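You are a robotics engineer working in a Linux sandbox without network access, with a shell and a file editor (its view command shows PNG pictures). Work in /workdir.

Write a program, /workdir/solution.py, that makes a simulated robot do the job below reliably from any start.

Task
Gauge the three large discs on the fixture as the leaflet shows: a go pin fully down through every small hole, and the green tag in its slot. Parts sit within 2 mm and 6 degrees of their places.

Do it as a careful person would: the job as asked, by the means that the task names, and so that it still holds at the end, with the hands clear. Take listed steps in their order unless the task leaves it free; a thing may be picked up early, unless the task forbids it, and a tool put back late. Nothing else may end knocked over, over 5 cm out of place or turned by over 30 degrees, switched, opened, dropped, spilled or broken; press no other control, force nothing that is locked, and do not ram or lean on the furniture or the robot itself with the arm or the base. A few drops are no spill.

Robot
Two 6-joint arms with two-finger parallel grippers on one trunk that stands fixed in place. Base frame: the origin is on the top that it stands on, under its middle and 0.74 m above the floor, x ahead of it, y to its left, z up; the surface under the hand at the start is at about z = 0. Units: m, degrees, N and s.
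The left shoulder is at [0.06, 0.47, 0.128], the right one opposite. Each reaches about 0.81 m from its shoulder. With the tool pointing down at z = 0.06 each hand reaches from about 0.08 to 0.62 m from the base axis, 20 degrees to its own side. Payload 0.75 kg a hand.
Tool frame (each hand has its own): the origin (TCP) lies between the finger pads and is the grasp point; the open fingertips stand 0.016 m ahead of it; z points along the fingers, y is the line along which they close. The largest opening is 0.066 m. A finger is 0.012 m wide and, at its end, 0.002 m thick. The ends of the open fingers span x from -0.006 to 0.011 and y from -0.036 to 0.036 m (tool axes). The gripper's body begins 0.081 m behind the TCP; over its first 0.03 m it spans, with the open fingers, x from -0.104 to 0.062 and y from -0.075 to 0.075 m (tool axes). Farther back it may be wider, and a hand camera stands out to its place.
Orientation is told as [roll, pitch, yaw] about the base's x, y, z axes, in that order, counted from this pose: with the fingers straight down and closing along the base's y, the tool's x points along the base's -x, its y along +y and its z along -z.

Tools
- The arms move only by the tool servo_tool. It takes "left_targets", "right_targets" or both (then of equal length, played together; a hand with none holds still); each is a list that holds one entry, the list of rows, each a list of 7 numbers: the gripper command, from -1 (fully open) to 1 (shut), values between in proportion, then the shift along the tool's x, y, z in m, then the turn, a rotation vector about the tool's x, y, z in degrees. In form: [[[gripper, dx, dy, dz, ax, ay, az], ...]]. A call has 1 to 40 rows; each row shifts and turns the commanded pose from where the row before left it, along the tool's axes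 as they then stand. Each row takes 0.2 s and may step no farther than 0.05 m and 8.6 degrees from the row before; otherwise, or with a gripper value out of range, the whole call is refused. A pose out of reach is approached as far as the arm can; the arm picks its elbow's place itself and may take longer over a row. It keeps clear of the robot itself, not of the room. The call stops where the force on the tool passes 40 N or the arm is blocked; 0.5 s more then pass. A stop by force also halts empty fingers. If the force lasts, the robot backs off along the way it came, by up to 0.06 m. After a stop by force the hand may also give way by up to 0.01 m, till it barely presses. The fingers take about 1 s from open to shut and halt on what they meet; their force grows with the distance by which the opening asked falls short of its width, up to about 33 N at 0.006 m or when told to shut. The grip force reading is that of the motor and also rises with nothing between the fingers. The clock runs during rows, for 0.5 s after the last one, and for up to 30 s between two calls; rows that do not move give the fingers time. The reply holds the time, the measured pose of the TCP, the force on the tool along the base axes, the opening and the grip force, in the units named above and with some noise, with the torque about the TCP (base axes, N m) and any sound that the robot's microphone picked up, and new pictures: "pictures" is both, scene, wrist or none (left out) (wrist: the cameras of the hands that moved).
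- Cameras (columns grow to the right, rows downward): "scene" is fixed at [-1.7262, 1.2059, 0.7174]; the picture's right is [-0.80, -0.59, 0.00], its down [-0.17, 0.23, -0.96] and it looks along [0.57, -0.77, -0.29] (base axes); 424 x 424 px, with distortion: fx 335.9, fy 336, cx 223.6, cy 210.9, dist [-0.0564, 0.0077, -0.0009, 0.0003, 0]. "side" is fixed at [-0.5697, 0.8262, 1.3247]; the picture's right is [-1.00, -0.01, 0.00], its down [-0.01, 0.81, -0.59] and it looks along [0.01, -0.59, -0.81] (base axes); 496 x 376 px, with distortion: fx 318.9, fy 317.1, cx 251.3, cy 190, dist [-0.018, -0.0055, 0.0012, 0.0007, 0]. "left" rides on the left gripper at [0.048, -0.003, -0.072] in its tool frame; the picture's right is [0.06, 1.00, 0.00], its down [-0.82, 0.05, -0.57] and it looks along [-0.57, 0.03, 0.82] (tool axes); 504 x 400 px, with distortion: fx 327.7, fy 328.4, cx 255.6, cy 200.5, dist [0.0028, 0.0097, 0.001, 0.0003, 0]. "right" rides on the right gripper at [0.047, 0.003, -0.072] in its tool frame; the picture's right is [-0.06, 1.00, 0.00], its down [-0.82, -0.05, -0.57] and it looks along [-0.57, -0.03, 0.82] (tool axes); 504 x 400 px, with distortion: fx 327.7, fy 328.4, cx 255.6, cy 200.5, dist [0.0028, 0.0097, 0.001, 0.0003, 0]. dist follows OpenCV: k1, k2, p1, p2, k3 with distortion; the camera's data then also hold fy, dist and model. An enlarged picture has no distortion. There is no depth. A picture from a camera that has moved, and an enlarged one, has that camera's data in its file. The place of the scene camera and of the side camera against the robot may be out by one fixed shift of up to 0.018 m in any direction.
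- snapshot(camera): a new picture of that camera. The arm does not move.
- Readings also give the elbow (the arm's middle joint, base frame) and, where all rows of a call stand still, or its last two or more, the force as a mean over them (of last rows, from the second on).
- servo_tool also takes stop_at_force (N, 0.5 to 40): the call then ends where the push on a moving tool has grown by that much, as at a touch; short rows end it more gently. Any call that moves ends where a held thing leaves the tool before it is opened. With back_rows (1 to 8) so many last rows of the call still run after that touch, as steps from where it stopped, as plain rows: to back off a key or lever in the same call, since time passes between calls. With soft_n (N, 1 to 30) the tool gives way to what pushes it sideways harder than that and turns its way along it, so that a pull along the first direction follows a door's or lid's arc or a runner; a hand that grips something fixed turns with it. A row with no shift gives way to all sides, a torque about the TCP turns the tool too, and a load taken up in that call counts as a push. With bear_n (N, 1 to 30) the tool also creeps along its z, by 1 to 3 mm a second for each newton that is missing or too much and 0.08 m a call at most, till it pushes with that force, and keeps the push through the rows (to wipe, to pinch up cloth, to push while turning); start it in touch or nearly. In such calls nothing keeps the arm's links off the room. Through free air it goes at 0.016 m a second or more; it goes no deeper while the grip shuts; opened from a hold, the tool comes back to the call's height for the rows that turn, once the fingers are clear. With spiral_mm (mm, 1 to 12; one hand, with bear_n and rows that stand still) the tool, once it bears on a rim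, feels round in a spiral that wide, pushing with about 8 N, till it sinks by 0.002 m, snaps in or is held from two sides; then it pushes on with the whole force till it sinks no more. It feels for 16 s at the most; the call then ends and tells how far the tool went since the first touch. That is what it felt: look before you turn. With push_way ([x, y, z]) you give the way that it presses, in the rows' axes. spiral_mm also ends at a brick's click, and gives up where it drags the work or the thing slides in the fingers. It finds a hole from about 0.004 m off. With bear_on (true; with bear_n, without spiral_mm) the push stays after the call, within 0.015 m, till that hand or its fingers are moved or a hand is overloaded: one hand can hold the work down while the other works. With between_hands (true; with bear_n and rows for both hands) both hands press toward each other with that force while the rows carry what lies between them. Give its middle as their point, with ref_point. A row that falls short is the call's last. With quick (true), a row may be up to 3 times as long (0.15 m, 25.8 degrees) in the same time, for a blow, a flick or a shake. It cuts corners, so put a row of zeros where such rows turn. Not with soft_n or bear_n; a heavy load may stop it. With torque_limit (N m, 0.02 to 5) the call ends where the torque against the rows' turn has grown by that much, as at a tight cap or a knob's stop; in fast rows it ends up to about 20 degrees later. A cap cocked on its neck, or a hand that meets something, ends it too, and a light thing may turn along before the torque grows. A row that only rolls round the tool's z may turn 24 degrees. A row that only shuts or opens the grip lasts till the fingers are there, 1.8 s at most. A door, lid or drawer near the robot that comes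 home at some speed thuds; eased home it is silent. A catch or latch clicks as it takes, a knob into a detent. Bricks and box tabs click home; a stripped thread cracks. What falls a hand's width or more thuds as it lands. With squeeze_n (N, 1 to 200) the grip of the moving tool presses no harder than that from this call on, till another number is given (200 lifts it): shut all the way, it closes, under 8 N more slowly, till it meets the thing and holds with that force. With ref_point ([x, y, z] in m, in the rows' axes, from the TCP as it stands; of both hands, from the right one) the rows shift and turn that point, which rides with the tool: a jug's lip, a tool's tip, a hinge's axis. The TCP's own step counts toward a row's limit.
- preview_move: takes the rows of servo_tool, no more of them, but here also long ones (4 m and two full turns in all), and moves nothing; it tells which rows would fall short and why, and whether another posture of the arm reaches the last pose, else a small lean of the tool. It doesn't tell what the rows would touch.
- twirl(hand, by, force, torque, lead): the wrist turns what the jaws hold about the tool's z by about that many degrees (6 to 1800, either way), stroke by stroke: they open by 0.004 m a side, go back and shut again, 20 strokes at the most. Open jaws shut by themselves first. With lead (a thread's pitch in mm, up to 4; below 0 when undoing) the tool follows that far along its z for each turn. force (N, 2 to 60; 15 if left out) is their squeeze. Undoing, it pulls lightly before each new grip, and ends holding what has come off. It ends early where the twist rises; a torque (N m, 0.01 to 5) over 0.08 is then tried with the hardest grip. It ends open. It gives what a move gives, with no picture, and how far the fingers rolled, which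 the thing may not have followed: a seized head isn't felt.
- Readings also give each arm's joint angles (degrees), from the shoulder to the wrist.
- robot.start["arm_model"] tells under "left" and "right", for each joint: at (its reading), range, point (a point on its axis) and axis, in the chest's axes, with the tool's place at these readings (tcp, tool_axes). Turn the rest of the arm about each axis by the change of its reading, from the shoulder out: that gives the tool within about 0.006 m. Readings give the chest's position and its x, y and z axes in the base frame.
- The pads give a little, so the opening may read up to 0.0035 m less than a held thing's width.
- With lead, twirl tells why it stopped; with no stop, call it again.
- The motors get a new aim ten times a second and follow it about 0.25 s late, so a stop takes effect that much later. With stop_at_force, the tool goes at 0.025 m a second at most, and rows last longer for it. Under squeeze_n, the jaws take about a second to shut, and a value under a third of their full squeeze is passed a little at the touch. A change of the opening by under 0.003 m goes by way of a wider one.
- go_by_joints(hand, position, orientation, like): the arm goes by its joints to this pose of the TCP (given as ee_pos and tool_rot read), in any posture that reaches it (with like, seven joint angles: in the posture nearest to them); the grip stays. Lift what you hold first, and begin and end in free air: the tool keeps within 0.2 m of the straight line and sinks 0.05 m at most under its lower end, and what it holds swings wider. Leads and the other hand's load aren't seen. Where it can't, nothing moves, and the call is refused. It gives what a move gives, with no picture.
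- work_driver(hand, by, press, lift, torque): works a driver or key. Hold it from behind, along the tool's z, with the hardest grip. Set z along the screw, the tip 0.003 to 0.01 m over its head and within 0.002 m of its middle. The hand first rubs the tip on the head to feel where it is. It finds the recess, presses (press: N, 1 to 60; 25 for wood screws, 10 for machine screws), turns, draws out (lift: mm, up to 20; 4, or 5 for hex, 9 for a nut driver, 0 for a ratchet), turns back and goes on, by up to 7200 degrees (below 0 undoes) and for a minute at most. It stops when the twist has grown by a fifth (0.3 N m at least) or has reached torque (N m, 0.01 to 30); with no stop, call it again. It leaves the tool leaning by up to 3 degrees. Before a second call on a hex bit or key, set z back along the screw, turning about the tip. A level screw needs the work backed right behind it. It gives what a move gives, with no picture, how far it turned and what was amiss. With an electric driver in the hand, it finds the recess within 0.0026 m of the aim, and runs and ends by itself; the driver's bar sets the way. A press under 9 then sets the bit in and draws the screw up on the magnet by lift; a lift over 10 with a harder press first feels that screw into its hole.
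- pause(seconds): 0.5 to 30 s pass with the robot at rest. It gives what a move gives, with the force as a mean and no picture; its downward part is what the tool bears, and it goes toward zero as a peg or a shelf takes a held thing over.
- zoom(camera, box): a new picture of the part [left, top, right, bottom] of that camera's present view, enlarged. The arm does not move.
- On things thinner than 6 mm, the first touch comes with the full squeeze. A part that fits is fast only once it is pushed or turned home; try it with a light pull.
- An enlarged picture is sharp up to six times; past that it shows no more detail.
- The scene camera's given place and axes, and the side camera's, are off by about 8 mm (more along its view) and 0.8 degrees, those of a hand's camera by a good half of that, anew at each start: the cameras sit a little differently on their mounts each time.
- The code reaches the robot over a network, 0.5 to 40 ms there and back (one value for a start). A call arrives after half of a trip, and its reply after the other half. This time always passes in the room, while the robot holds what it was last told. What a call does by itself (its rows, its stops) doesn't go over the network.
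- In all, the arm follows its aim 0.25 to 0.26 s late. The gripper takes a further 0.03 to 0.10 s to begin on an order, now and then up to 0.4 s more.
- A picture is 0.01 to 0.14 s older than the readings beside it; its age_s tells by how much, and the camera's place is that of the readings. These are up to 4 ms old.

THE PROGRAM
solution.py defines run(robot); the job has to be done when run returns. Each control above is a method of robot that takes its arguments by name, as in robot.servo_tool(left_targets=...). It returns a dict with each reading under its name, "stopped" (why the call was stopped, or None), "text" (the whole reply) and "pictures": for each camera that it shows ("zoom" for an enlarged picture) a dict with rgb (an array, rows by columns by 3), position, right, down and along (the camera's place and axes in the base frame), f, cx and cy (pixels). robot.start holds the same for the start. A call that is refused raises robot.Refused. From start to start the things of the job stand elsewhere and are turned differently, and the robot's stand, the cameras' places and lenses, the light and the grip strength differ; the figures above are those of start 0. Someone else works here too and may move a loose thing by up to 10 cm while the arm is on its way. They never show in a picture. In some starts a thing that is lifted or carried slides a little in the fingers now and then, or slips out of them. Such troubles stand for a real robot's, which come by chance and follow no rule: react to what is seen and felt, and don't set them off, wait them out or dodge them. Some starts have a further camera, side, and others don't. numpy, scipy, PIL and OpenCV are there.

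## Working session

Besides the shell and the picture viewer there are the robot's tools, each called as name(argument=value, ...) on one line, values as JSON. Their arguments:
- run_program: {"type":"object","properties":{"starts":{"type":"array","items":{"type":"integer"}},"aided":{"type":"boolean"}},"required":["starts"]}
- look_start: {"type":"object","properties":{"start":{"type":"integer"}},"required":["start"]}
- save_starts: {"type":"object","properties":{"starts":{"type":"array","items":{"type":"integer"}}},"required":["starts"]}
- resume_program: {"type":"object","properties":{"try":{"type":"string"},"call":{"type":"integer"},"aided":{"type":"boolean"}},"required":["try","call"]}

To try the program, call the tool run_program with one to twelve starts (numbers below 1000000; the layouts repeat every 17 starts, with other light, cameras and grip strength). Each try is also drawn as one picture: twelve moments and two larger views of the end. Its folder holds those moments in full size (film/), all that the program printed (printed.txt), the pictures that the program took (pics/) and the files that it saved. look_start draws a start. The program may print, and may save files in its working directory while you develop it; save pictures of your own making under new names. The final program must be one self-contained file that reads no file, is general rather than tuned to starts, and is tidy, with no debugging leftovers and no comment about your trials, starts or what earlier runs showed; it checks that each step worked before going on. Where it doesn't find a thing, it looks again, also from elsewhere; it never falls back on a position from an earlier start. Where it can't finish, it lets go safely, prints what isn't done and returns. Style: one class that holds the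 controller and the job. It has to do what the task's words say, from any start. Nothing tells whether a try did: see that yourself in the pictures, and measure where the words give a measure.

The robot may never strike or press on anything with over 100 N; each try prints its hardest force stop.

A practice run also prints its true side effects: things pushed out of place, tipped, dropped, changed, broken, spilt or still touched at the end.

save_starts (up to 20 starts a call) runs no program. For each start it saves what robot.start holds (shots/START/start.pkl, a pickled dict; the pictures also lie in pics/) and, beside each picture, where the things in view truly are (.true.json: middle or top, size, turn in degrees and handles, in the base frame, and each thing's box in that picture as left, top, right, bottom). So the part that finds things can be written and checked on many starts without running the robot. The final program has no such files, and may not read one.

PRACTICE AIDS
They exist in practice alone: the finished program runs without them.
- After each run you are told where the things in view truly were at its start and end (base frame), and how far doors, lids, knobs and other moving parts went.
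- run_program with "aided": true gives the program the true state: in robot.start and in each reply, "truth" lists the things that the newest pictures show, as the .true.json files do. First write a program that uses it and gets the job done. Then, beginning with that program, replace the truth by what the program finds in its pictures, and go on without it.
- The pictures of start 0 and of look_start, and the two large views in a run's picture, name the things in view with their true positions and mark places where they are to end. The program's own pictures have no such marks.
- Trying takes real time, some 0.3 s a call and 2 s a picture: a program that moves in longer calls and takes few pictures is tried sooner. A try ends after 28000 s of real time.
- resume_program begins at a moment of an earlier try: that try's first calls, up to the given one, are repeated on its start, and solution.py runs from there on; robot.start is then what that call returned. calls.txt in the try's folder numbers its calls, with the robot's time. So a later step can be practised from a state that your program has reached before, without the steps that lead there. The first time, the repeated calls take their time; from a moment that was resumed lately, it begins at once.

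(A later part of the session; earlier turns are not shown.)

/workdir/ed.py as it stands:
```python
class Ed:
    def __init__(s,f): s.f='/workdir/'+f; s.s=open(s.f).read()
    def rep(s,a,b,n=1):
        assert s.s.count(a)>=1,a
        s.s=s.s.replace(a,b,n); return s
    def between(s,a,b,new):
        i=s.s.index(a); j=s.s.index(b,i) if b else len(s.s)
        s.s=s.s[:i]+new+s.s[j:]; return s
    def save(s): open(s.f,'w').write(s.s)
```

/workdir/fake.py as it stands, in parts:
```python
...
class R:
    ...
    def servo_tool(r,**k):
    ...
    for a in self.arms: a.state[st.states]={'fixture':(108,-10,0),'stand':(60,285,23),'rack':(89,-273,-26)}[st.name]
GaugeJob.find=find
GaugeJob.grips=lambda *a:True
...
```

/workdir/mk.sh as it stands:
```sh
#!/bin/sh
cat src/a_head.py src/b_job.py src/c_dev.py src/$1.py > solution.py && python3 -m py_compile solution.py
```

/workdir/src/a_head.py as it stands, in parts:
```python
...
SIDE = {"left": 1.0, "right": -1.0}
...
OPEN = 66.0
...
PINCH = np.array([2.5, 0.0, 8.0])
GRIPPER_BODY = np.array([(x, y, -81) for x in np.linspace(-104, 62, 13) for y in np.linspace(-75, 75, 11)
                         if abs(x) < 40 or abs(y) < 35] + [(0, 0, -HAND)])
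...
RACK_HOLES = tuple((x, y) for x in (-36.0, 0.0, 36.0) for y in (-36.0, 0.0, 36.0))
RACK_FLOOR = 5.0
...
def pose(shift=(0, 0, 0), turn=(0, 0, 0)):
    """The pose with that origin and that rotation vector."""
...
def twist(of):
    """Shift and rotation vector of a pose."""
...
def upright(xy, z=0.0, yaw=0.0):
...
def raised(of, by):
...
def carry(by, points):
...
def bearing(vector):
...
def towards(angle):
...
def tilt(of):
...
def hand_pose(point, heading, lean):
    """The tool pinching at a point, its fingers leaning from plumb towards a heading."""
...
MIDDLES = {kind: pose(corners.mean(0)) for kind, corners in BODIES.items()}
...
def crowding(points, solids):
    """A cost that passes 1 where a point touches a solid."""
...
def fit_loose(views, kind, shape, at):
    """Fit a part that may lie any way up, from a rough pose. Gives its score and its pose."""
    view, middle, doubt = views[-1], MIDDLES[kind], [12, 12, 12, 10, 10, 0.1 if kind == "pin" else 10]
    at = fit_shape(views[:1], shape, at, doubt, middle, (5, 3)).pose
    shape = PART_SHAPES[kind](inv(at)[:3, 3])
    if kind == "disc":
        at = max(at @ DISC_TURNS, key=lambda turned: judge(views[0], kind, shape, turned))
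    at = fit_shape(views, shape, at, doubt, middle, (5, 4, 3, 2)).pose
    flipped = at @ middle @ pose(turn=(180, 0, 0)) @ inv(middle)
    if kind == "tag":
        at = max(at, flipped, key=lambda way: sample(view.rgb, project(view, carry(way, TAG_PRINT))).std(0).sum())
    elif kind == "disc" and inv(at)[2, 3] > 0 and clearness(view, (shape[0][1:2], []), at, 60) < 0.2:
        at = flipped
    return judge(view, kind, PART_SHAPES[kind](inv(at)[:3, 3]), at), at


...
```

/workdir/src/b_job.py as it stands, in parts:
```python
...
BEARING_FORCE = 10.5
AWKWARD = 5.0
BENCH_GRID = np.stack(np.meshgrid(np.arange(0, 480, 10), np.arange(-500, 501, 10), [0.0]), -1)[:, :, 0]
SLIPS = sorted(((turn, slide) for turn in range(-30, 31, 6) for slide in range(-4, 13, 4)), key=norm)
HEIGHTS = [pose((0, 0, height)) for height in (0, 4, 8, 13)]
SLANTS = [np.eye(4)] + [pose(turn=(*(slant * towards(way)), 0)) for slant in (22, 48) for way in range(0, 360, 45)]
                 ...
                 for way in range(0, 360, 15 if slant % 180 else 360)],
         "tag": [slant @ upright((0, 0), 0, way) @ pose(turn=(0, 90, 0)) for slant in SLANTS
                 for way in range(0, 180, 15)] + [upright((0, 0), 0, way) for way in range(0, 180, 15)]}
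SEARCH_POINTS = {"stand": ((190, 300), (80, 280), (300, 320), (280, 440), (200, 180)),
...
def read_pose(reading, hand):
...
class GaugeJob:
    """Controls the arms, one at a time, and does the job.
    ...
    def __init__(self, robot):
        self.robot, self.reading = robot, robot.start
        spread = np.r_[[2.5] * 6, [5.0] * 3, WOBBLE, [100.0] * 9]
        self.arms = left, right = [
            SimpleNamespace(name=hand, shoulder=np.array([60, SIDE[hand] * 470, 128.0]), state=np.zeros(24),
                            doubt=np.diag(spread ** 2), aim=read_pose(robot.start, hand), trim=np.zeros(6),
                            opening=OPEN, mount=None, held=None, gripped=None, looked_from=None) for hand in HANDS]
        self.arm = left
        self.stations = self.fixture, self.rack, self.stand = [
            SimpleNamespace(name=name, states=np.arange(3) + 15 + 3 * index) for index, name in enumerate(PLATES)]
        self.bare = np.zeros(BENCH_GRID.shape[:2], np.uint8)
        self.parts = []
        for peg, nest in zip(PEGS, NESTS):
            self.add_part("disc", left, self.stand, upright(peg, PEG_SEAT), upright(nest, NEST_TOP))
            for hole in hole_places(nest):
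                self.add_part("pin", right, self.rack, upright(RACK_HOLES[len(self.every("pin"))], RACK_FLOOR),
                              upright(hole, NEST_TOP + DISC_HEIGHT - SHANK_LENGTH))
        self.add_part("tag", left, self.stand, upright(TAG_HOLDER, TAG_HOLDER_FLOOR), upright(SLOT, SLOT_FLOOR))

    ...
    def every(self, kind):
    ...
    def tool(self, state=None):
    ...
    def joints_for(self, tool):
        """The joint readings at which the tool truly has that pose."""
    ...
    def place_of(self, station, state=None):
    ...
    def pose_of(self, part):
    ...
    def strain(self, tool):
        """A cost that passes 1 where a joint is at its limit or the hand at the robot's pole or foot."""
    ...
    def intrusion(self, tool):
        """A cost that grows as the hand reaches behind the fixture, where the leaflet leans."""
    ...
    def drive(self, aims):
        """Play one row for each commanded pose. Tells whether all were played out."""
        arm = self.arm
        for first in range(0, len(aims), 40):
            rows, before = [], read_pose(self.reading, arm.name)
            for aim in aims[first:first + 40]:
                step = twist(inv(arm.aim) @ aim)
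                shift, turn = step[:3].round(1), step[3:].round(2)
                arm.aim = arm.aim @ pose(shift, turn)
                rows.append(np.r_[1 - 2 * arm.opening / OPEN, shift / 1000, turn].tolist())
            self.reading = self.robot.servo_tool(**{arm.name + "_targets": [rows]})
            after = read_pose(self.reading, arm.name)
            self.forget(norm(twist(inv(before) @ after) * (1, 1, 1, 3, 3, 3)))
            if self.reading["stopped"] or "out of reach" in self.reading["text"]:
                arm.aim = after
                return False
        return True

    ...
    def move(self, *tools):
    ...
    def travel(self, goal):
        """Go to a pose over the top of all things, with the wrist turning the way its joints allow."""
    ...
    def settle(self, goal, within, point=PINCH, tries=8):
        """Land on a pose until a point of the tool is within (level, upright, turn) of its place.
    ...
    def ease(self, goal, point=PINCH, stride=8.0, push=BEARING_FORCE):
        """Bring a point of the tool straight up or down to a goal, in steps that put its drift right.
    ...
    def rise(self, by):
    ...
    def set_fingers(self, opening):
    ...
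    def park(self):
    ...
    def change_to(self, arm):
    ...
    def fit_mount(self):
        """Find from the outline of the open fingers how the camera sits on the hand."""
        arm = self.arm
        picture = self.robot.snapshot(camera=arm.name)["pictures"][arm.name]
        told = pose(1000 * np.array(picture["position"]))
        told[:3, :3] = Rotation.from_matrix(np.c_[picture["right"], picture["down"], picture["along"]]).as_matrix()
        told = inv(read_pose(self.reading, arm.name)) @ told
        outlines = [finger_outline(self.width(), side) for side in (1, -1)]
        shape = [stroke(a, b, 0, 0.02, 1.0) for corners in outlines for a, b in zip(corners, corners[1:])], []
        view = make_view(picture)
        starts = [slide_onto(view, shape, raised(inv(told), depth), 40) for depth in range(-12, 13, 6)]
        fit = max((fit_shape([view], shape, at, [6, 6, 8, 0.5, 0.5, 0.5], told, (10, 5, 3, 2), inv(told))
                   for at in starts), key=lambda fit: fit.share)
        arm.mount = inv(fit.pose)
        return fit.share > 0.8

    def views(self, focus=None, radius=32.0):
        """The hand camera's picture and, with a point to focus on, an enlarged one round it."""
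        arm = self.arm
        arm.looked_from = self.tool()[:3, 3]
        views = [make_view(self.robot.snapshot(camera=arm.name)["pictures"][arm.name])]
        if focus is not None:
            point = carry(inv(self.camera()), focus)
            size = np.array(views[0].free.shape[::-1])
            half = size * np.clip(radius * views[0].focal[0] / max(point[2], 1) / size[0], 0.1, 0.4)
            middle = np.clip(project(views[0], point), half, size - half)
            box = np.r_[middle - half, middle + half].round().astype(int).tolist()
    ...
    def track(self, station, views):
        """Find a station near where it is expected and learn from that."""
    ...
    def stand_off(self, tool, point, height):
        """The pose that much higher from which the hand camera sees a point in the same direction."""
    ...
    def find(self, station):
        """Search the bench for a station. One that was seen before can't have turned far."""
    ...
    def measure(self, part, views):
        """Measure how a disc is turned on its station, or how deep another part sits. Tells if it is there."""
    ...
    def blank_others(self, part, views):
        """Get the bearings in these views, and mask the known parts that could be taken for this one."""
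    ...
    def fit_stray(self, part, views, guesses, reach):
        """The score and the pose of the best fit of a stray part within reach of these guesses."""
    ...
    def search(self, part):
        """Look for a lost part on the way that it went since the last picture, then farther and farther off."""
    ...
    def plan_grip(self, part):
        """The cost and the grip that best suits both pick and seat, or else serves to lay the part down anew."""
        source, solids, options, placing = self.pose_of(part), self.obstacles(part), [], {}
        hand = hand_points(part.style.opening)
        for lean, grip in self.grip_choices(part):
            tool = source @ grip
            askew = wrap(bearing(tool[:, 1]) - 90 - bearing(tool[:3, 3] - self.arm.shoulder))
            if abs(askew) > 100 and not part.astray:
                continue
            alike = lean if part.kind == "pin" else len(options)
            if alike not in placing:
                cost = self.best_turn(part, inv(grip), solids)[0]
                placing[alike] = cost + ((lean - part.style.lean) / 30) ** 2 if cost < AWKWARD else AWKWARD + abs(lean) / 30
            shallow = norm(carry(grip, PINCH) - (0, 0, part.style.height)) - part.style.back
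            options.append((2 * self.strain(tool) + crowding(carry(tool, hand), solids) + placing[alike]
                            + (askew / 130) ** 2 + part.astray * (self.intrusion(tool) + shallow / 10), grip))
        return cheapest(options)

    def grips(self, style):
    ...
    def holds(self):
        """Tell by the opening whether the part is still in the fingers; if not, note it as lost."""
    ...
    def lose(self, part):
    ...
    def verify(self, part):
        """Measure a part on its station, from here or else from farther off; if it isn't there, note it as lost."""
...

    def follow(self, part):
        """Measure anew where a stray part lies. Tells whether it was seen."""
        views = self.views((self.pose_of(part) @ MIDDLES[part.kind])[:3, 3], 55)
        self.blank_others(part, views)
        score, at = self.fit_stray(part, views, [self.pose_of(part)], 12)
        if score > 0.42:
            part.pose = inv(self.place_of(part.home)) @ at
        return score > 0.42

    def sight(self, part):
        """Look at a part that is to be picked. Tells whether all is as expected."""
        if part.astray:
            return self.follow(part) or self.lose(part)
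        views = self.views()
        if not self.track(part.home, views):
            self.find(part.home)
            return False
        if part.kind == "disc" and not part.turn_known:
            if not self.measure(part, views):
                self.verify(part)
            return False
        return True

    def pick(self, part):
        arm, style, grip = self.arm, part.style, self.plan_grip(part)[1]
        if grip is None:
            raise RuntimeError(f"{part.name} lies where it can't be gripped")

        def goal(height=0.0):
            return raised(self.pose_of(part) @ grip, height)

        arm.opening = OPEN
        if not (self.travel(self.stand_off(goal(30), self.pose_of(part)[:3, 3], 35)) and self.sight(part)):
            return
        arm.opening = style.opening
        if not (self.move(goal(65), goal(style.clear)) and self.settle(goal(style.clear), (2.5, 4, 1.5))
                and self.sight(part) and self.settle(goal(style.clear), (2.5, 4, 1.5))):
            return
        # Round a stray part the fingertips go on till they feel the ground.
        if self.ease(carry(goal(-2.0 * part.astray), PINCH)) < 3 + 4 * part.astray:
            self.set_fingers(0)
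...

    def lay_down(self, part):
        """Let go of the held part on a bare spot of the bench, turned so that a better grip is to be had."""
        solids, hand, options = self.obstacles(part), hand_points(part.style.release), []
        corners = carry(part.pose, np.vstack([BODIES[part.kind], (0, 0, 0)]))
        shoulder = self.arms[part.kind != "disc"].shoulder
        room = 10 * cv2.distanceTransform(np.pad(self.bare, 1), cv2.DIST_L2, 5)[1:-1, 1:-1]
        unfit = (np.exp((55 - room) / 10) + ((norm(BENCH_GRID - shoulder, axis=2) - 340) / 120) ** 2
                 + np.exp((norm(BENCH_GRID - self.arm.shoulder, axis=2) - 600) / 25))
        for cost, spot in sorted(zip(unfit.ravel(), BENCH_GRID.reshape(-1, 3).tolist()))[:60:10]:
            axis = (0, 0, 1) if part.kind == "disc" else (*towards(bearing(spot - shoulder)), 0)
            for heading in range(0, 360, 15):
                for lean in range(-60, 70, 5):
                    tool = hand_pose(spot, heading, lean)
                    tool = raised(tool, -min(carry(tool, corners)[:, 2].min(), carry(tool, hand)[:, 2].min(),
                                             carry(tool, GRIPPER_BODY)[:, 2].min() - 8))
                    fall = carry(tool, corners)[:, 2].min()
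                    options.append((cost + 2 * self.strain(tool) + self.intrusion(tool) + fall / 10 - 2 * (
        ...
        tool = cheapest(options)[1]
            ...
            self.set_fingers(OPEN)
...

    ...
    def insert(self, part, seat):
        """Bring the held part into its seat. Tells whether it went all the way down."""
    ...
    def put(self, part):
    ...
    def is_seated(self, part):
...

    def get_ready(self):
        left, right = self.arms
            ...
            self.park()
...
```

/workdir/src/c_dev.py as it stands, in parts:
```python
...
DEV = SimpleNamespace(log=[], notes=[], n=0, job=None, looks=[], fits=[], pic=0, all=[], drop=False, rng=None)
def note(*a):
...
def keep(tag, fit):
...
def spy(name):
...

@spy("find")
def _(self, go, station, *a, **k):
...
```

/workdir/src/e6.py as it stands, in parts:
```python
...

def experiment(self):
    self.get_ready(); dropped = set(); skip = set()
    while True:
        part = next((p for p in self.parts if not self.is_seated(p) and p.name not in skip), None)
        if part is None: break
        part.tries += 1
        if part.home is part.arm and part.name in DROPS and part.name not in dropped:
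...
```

View /workdir/my/b.png

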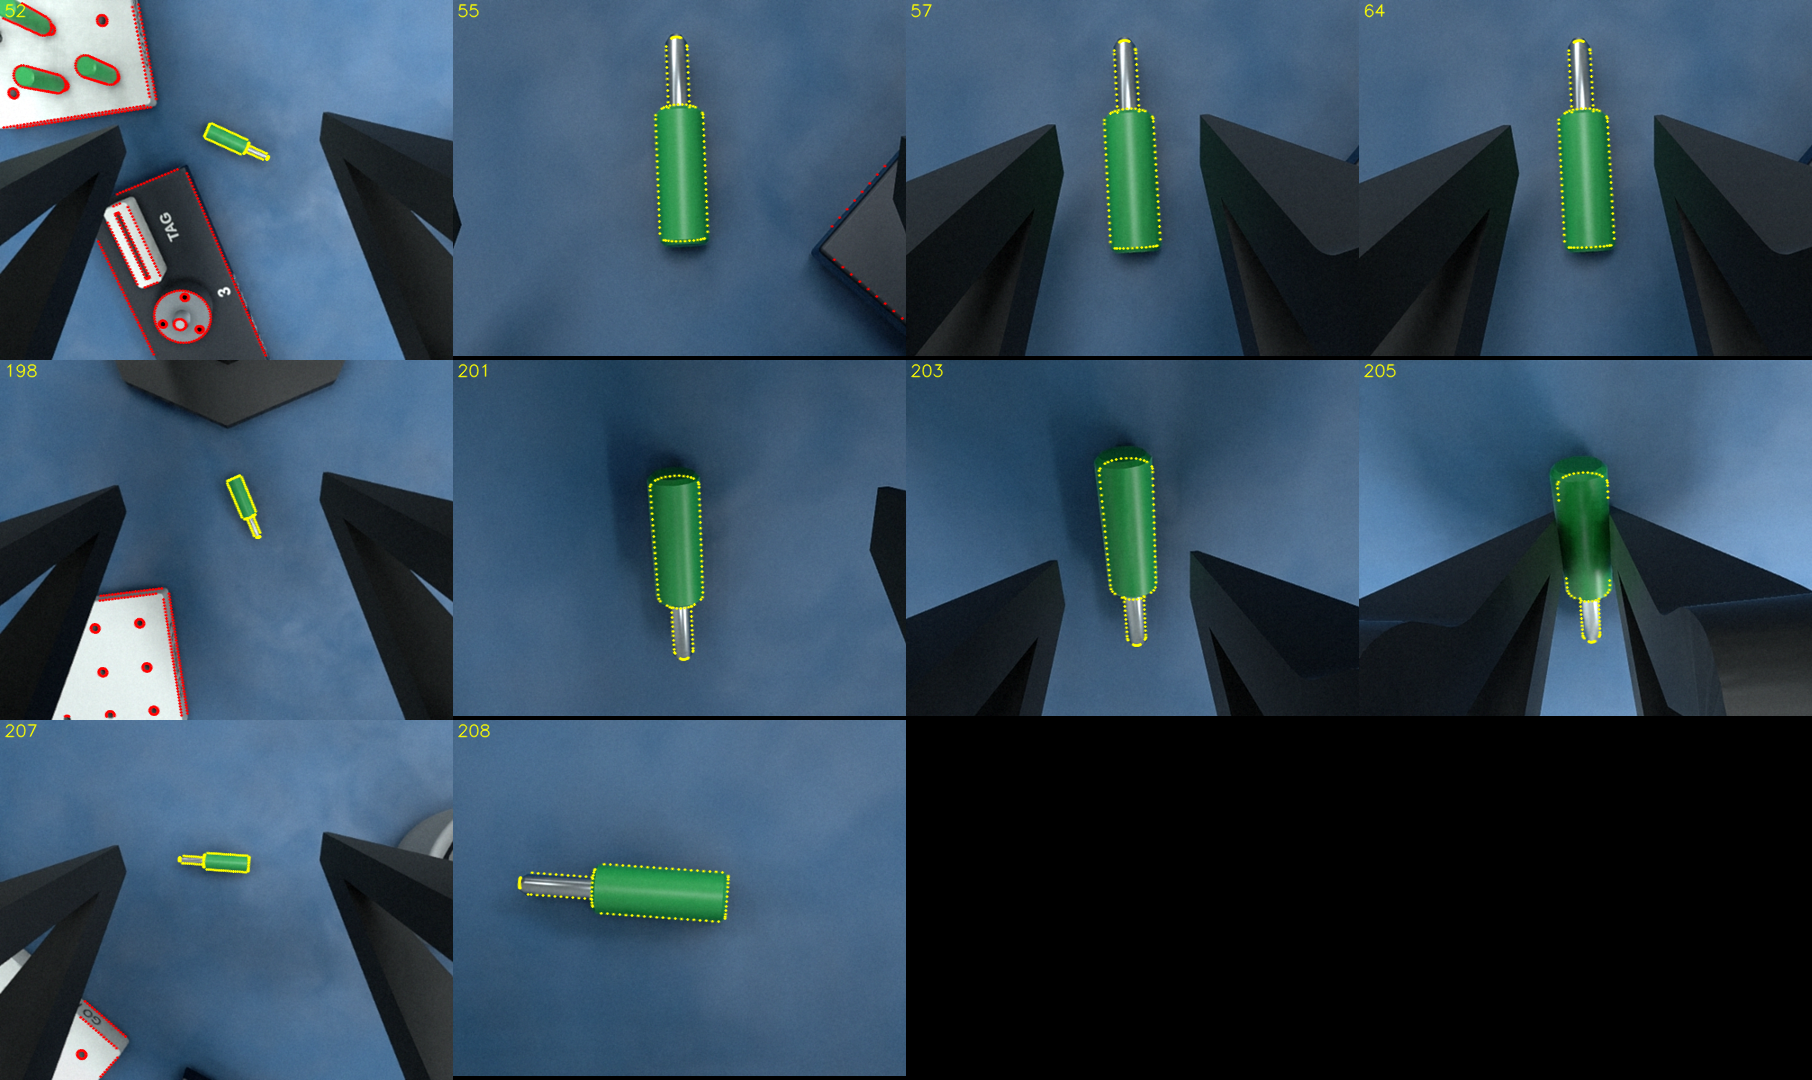

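View /workdir/my/a.png

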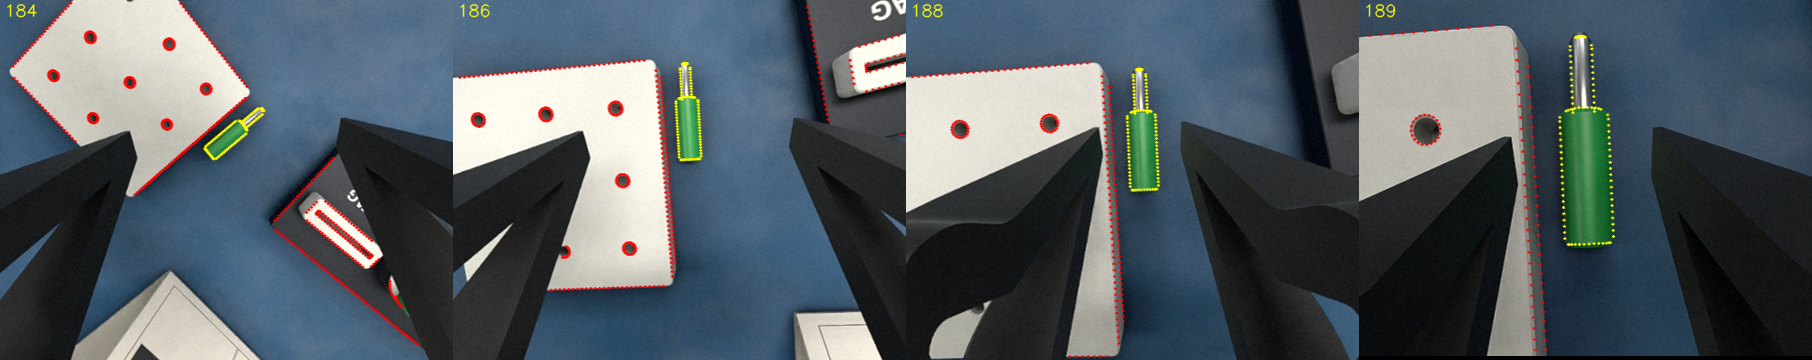

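```bash
cd /workdir && cp src/a_head.py src/a_head_v5.py && cp src/b_job.py src/b_job_v5.py && cat > /tmp/p1.py <<'EOF'
import sys; sys.path.insert(0,'/workdir')
from ed import Ed
a=Ed('src/a_head.py')
a.rep('''    if kind == "tag":
        at = max(at, flipped,''','''    if kind == "tag" and abs(inv(at)[0, 3]) > 0.2 * norm(at[:3, 3]):
        at = max(at, flipped,''').save()
e=Ed('src/b_job.py')
e.rep('''         "tag": [slant @ upright((0, 0), 0, way) @ pose(turn=(0, 90, 0)) for slant in SLANTS
                 for way in range(0, 180, 15)] + [upright((0, 0), 0, way) for way in range(0, 180, 15)]}''',
'''         "tag": [slant @ upright((0, 0), 0, way) @ pose(turn=(0, 90, 0)) for slant in SLANTS for way in range(0, 180, 15)]
         + [upright((0, 0), 0, way) @ pose(turn=(edge, 0, 0)) for edge in (0, 90) for way in range(0, 180, 15)]}''')
e.rep('''AWKWARD = 5.0
''','''AWKWARD = 5.0
MOST_TRIES = 30
''')
e.rep('''        self.parts = []
''','''        self.parts, self.failed_grips = [], []
''')
e.rep('''            options.append((2 * self.strain(tool) + crowding(carry(tool, hand), solids) + placing[alike]
                            + (askew / 130) ** 2 + part.astray * (self.intrusion(tool) + shallow / 10), grip))
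''','''            cost = 2 * self.strain(tool) + crowding(carry(tool, hand), solids) + placing[alike] + (askew / 130) ** 2
            if part.astray:
                cost += self.intrusion(tool) + shallow / 10 + 4 * crowding(carry(tool, GRIPPER_BODY), solids)
                cost += sum(2 * np.exp(-norm(self.joints_for(tool) - q) / 40) for q in self.failed_grips)
            options.append((cost, grip))
''')
e.between('''    def follow(self, part):''','''    def lay_down(self, part):''','''    def follow(self, part):
        """Measure anew where a stray part lies. Tells whether it still lies much as before."""
        before = self.pose_of(part)
        views = self.views((before @ MIDDLES[part.kind])[:3, 3], 55)
        self.blank_others(part, views)
        score, at = self.fit_stray(part, views, [before], 12)
        if score < 0.42 or tilt(inv(before) @ at) > 30:
            return False
        part.pose = inv(self.place_of(part.home)) @ at
        return True

    def sight(self, part):
        """Look at a part that is to be picked. Tells whether all is as expected."""
        if part.astray:
            return self.follow(part)
        views = self.views()
        if not self.track(part.home, views):
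            self.find(part.home)
            return False
        if part.kind == "disc" and not part.turn_known:
            if not self.measure(part, views):
                self.verify(part)
            return False
        return True

    def pick(self, part):
        """Make one try at gripping a part and lifting it."""
        arm, style, grip = self.arm, part.style, self.plan_grip(part)[1]
        if grip is None:
            raise RuntimeError(f"{part.name} lies where it can't be gripped")

        def goal(height=0.0):
            return raised(self.pose_of(part) @ grip, height)

        self.failed_grips.append(self.joints_for(goal()))
        arm.opening = OPEN
        if not (self.travel(self.stand_off(goal(30), self.pose_of(part)[:3, 3], 35)) and self.sight(part)):
            return
        arm.opening = style.opening
        if not (self.move(goal(65), goal(style.clear)) and self.settle(goal(style.clear), (2.5, 4, 1.5))
                and self.sight(part) and self.settle(goal(style.clear), (2.5, 4, 1.5))):
            return
        # Round a stray part the fingertips go on, more slowly, till they feel the ground.
        depth, stride, short = (-2.0, 4.5, 7) if part.astray else (0.0, 8.0, 3)
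        if self.ease(carry(goal(depth), PINCH), stride=stride) < short:
            self.set_fingers(0)
            if self.grips(style):
                if part.astray:
                    self.follow(part)
                else:
                    self.track(part.home, self.views())
                # The pads centre the part and square it up; only its place between them is free.
                off = twist(pose(-PINCH) @ inv(self.tool()) @ goal() @ pose(PINCH))
                part.pose = arm.gripped = pose(PINCH + off[:3] * (1, 0, 1), (0, off[4], 0)) @ inv(grip @ pose(PINCH))
                part.home, part.astray, part.stalls, arm.held, self.failed_grips = arm, False, [], part, []
                self.rise(13)
                return
            self.set_fingers(style.opening)
        self.rise(style.clear)
        if not part.astray:
            self.verify(part)

''')
e.rep('''            axis = (0, 0, 1) if part.kind == "disc" else (*towards(bearing(spot - shoulder)), 0)
''','''            axis = (0, 0, 1) if part.kind == "disc" else (*towards(bearing(spot - shoulder)), 0)
''')
e.rep('''                 + np.exp((norm(BENCH_GRID - self.arm.shoulder, axis=2) - 600) / 25))''',
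'''                 + np.exp((norm(BENCH_GRID - self.arm.shoulder, axis=2) - 600) / 25)
                 + np.exp((150 - BENCH_GRID[..., 0]) / 30))''')
e.between('''    def get_ready(self):''',None,'''    # ------------------------------------------------------------ the whole job

    def get_ready(self):
        """Calibrate both hand cameras, find the stations, and settle in which order the rack is emptied."""
        left, right = self.arms
        for arm in self.arms:
            self.change_to(arm)
            self.calibrate()
        for arm, station in ((right, self.fixture), (right, self.rack), (left, self.fixture), (left, self.stand)):
            self.change_to(arm)
            self.find(station)
        rack = self.place_of(self.rack)
        holes = sorted(RACK_HOLES, key=lambda xy: norm(carry(rack, (*xy, 0)) - right.shoulder))
        for pin, xy in zip(self.every("pin"), holes):
            pin.pose = upright(xy, RACK_FLOOR)

    def advance(self, part):
        """Take the next step with a part: search for it, pick it or put it."""
        self.change_to(part.arm)
        if part.home is None:
            self.search(part)
        elif part.home is not part.arm:
            self.pick(part)
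            if part.astray:
                self.lose(part)
        elif self.holds():
            self.put(part)
        self.holds()

    def stand_clear(self):
        """Lay down what is still held, and take both hands away."""
        for arm in self.arms:
            self.change_to(arm)
            for _ in range(3):
                if self.holds():
                    self.lay_down(arm.held)
        self.park()

    def unseated(self):
        return [part for part in self.parts if not self.is_seated(part)]

    def work(self):
        try:
            self.get_ready()
            while self.unseated():
                part = self.unseated()[0]
                if part.tries == MOST_TRIES:
                    raise RuntimeError(f"{part.name} could not be seated")
                part.tries += 1
                self.advance(part)
            print("Done: three discs, nine pins and the tag are seated.")
        except (RuntimeError, self.robot.Refused) as trouble:
            print(f"Stopped: {trouble}. Not done: {', '.join(part.name for part in self.unseated())}.")
        finally:
            self.stand_clear()


def run(robot):
    GaugeJob(robot).work()
''')
e.rep('''        return fit.share > 0.8

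''','''        return fit.share > 0.8

    def calibrate(self):
        """Fit the camera's mount; where the fingers don't stand out, try against another background."""
        side = SIDE[self.arm.name]
        for x, y in ((215, 410), (330, 440), (240, 540), (180, 300)):
            self.travel(hand_pose((x, side * y, 190), -side * 30, 0))
            if self.fit_mount():
                return
        raise RuntimeError(f"the {self.arm.name} hand's camera doesn't show its fingers")

''')
e.rep('''            rows, before = [], read_pose(self.reading, arm.name)
            for aim in aims[first:first + 40]:
                step = twist(inv(arm.aim) @ aim)
                shift, turn = step[:3].round(1), step[3:].round(2)
                arm.aim = arm.aim @ pose(shift, turn)
                rows.append(np.r_[1 - 2 * arm.opening / OPEN, shift / 1000, turn].tolist())
            self.reading = self.robot.servo_tool(**{arm.name + "_targets": [rows]})
''','''            rows, told, before = [], arm.aim, read_pose(self.reading, arm.name)
            for aim in aims[first:first + 40]:
                step = twist(inv(told) @ aim)
                shift, turn = step[:3].round(1), step[3:].round(2)
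                told = told @ pose(shift, turn)
                rows.append(np.r_[1 - 2 * arm.opening / OPEN, shift / 1000, turn].tolist())
            self.reading, arm.aim = self.robot.servo_tool(**{arm.name + "_targets": [rows]}), told
''')
e.save()
d=Ed('src/c_dev.py')
d.rep('''@spy("find")''','''@spy("fit_mount")
def _(self, go):
    DEV.all = []; r = go(); f = max(DEV.all, key=lambda f: f.share); keep("held", f); note("MOUNT", self.arm.name, r, float(f.share)); return r


@spy("find")''').save()
open('/workdir/src/e0.py','w').write('''

def experiment(self):
    self.work()
    print("tries", [p.tries for p in self.parts])
''')
EOF
python3 /tmp/p1.py && ./mk.sh e0 && OMP_NUM_THREADS=1 timeout 500 python3 fake.py 2>&1 | tail -8 | cut -c1-200
```

```text
Stopped: the left hand's camera doesn't show its fingers. Not done: disc 1, pin 1, pin 2, pin 3, disc 2, pin 4, pin 5, pin 6, disc 3, pin 7, pin 8, pin 9, tag 1.
tries [0, 0, 0, 0, 0, 0, 0, 0, 0, 0, 0, 0, 0]
calls 10 pictures 4 time 0.0
```

```bash
cd /workdir && sed -i 's/^GaugeJob.find=find/GaugeJob.find=find\n_fm=GaugeJob.fit_mount; GaugeJob.fit_mount=lambda s:_fm(s) or True/' fake.py && OMP_NUM_THREADS=1 timeout 550 python3 fake.py 2>&1 | tail -18 | cut -c1-200
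```

```text
[127 p36] PLAN left disc cost 1.15 lean -10.0 heading -137.0 q [112. -15. 147.  -5.  57. -22.] strain 0.07 gap 11.43
[129 p37] PLAN left disc cost 1.15 lean -10.0 heading -137.0 q [112. -15. 147.  -5.  57. -22.] strain 0.07 gap 11.43
[155 p46] PLAN right pin cost 1.32 lean 35.0 heading -206.0 q [  38.  -10.  147.   35.   64. -138.] strain 0.14 gap 7.69
[184 p54] PLAN right pin cost 1.02 lean 20.0 heading -246.0 q [ 67. -29. 156.  23.  41. -63.] strain 0.21 gap 11.03
[213 p62] PLAN right pin cost 1.4 lean 30.0 heading 24.0 q [119. -14. 149. -38.  55. 120.] strain 0.07 gap 14.57
[243 p70] PLAN left disc cost 0.53 lean 0.0 heading -47.0 q [ 94.  -9. 140.  -0.  49.  47.] strain 0.01 gap 12.0
[245 p71] PLAN left disc cost 0.53 lean 0.0 heading -47.0 q [ 94.  -9. 140.  -0.  49.  47.] strain 0.01 gap 12.0
[271 p80] PLAN right pin cost 0.59 lean 20.0 heading -246.0 q [ 55. -20. 150.  26.  42. -77.] strain 0.07 gap 14.93
[301 p88] PLAN right pin cost 0.62 lean 20.0 heading -246.0 q [ 66. -20. 150.  24.  39. -65.] strain 0.07 gap 14.93
[331 p96] PLAN right pin cost 0.58 lean 25.0 heading 44.0 q [105. -17. 149. -35.  40.  86.] strain 0.06 gap 14.71
[362 p104] PLAN left tag cost 0.49 lean 15.0 heading -67.0 q [ 80. -32. 155.  -5.  42.  16.] strain 0.15 gap 17.72
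fixture [ 169.68 -247.09  261.74] 10.003517129579564 [ 64.84 -14.26  99.48  -1.33 104.69  -7.68]
rack [  -4.12 -298.84  300.97] 19.997579330819775 [ 88.75 -35.69 109.78  20.38 102.69 101.71]
fixture [-29.53 213.01 299.16] 14.995482986944921 [ 98.29 -15.59  94.23  15.3  102.01  89.11]
stand [-54.14 426.69 343.4 ] 25.001772257351945 [133.17 -53.02 108.88  16.04 103.79 147.24]
Done: three discs, nine pins and the tag are seated.
tries [3, 2, 2, 2, 3, 2, 2, 2, 3, 2, 2, 2, 2]
calls 392 pictures 112 time 0.0
```

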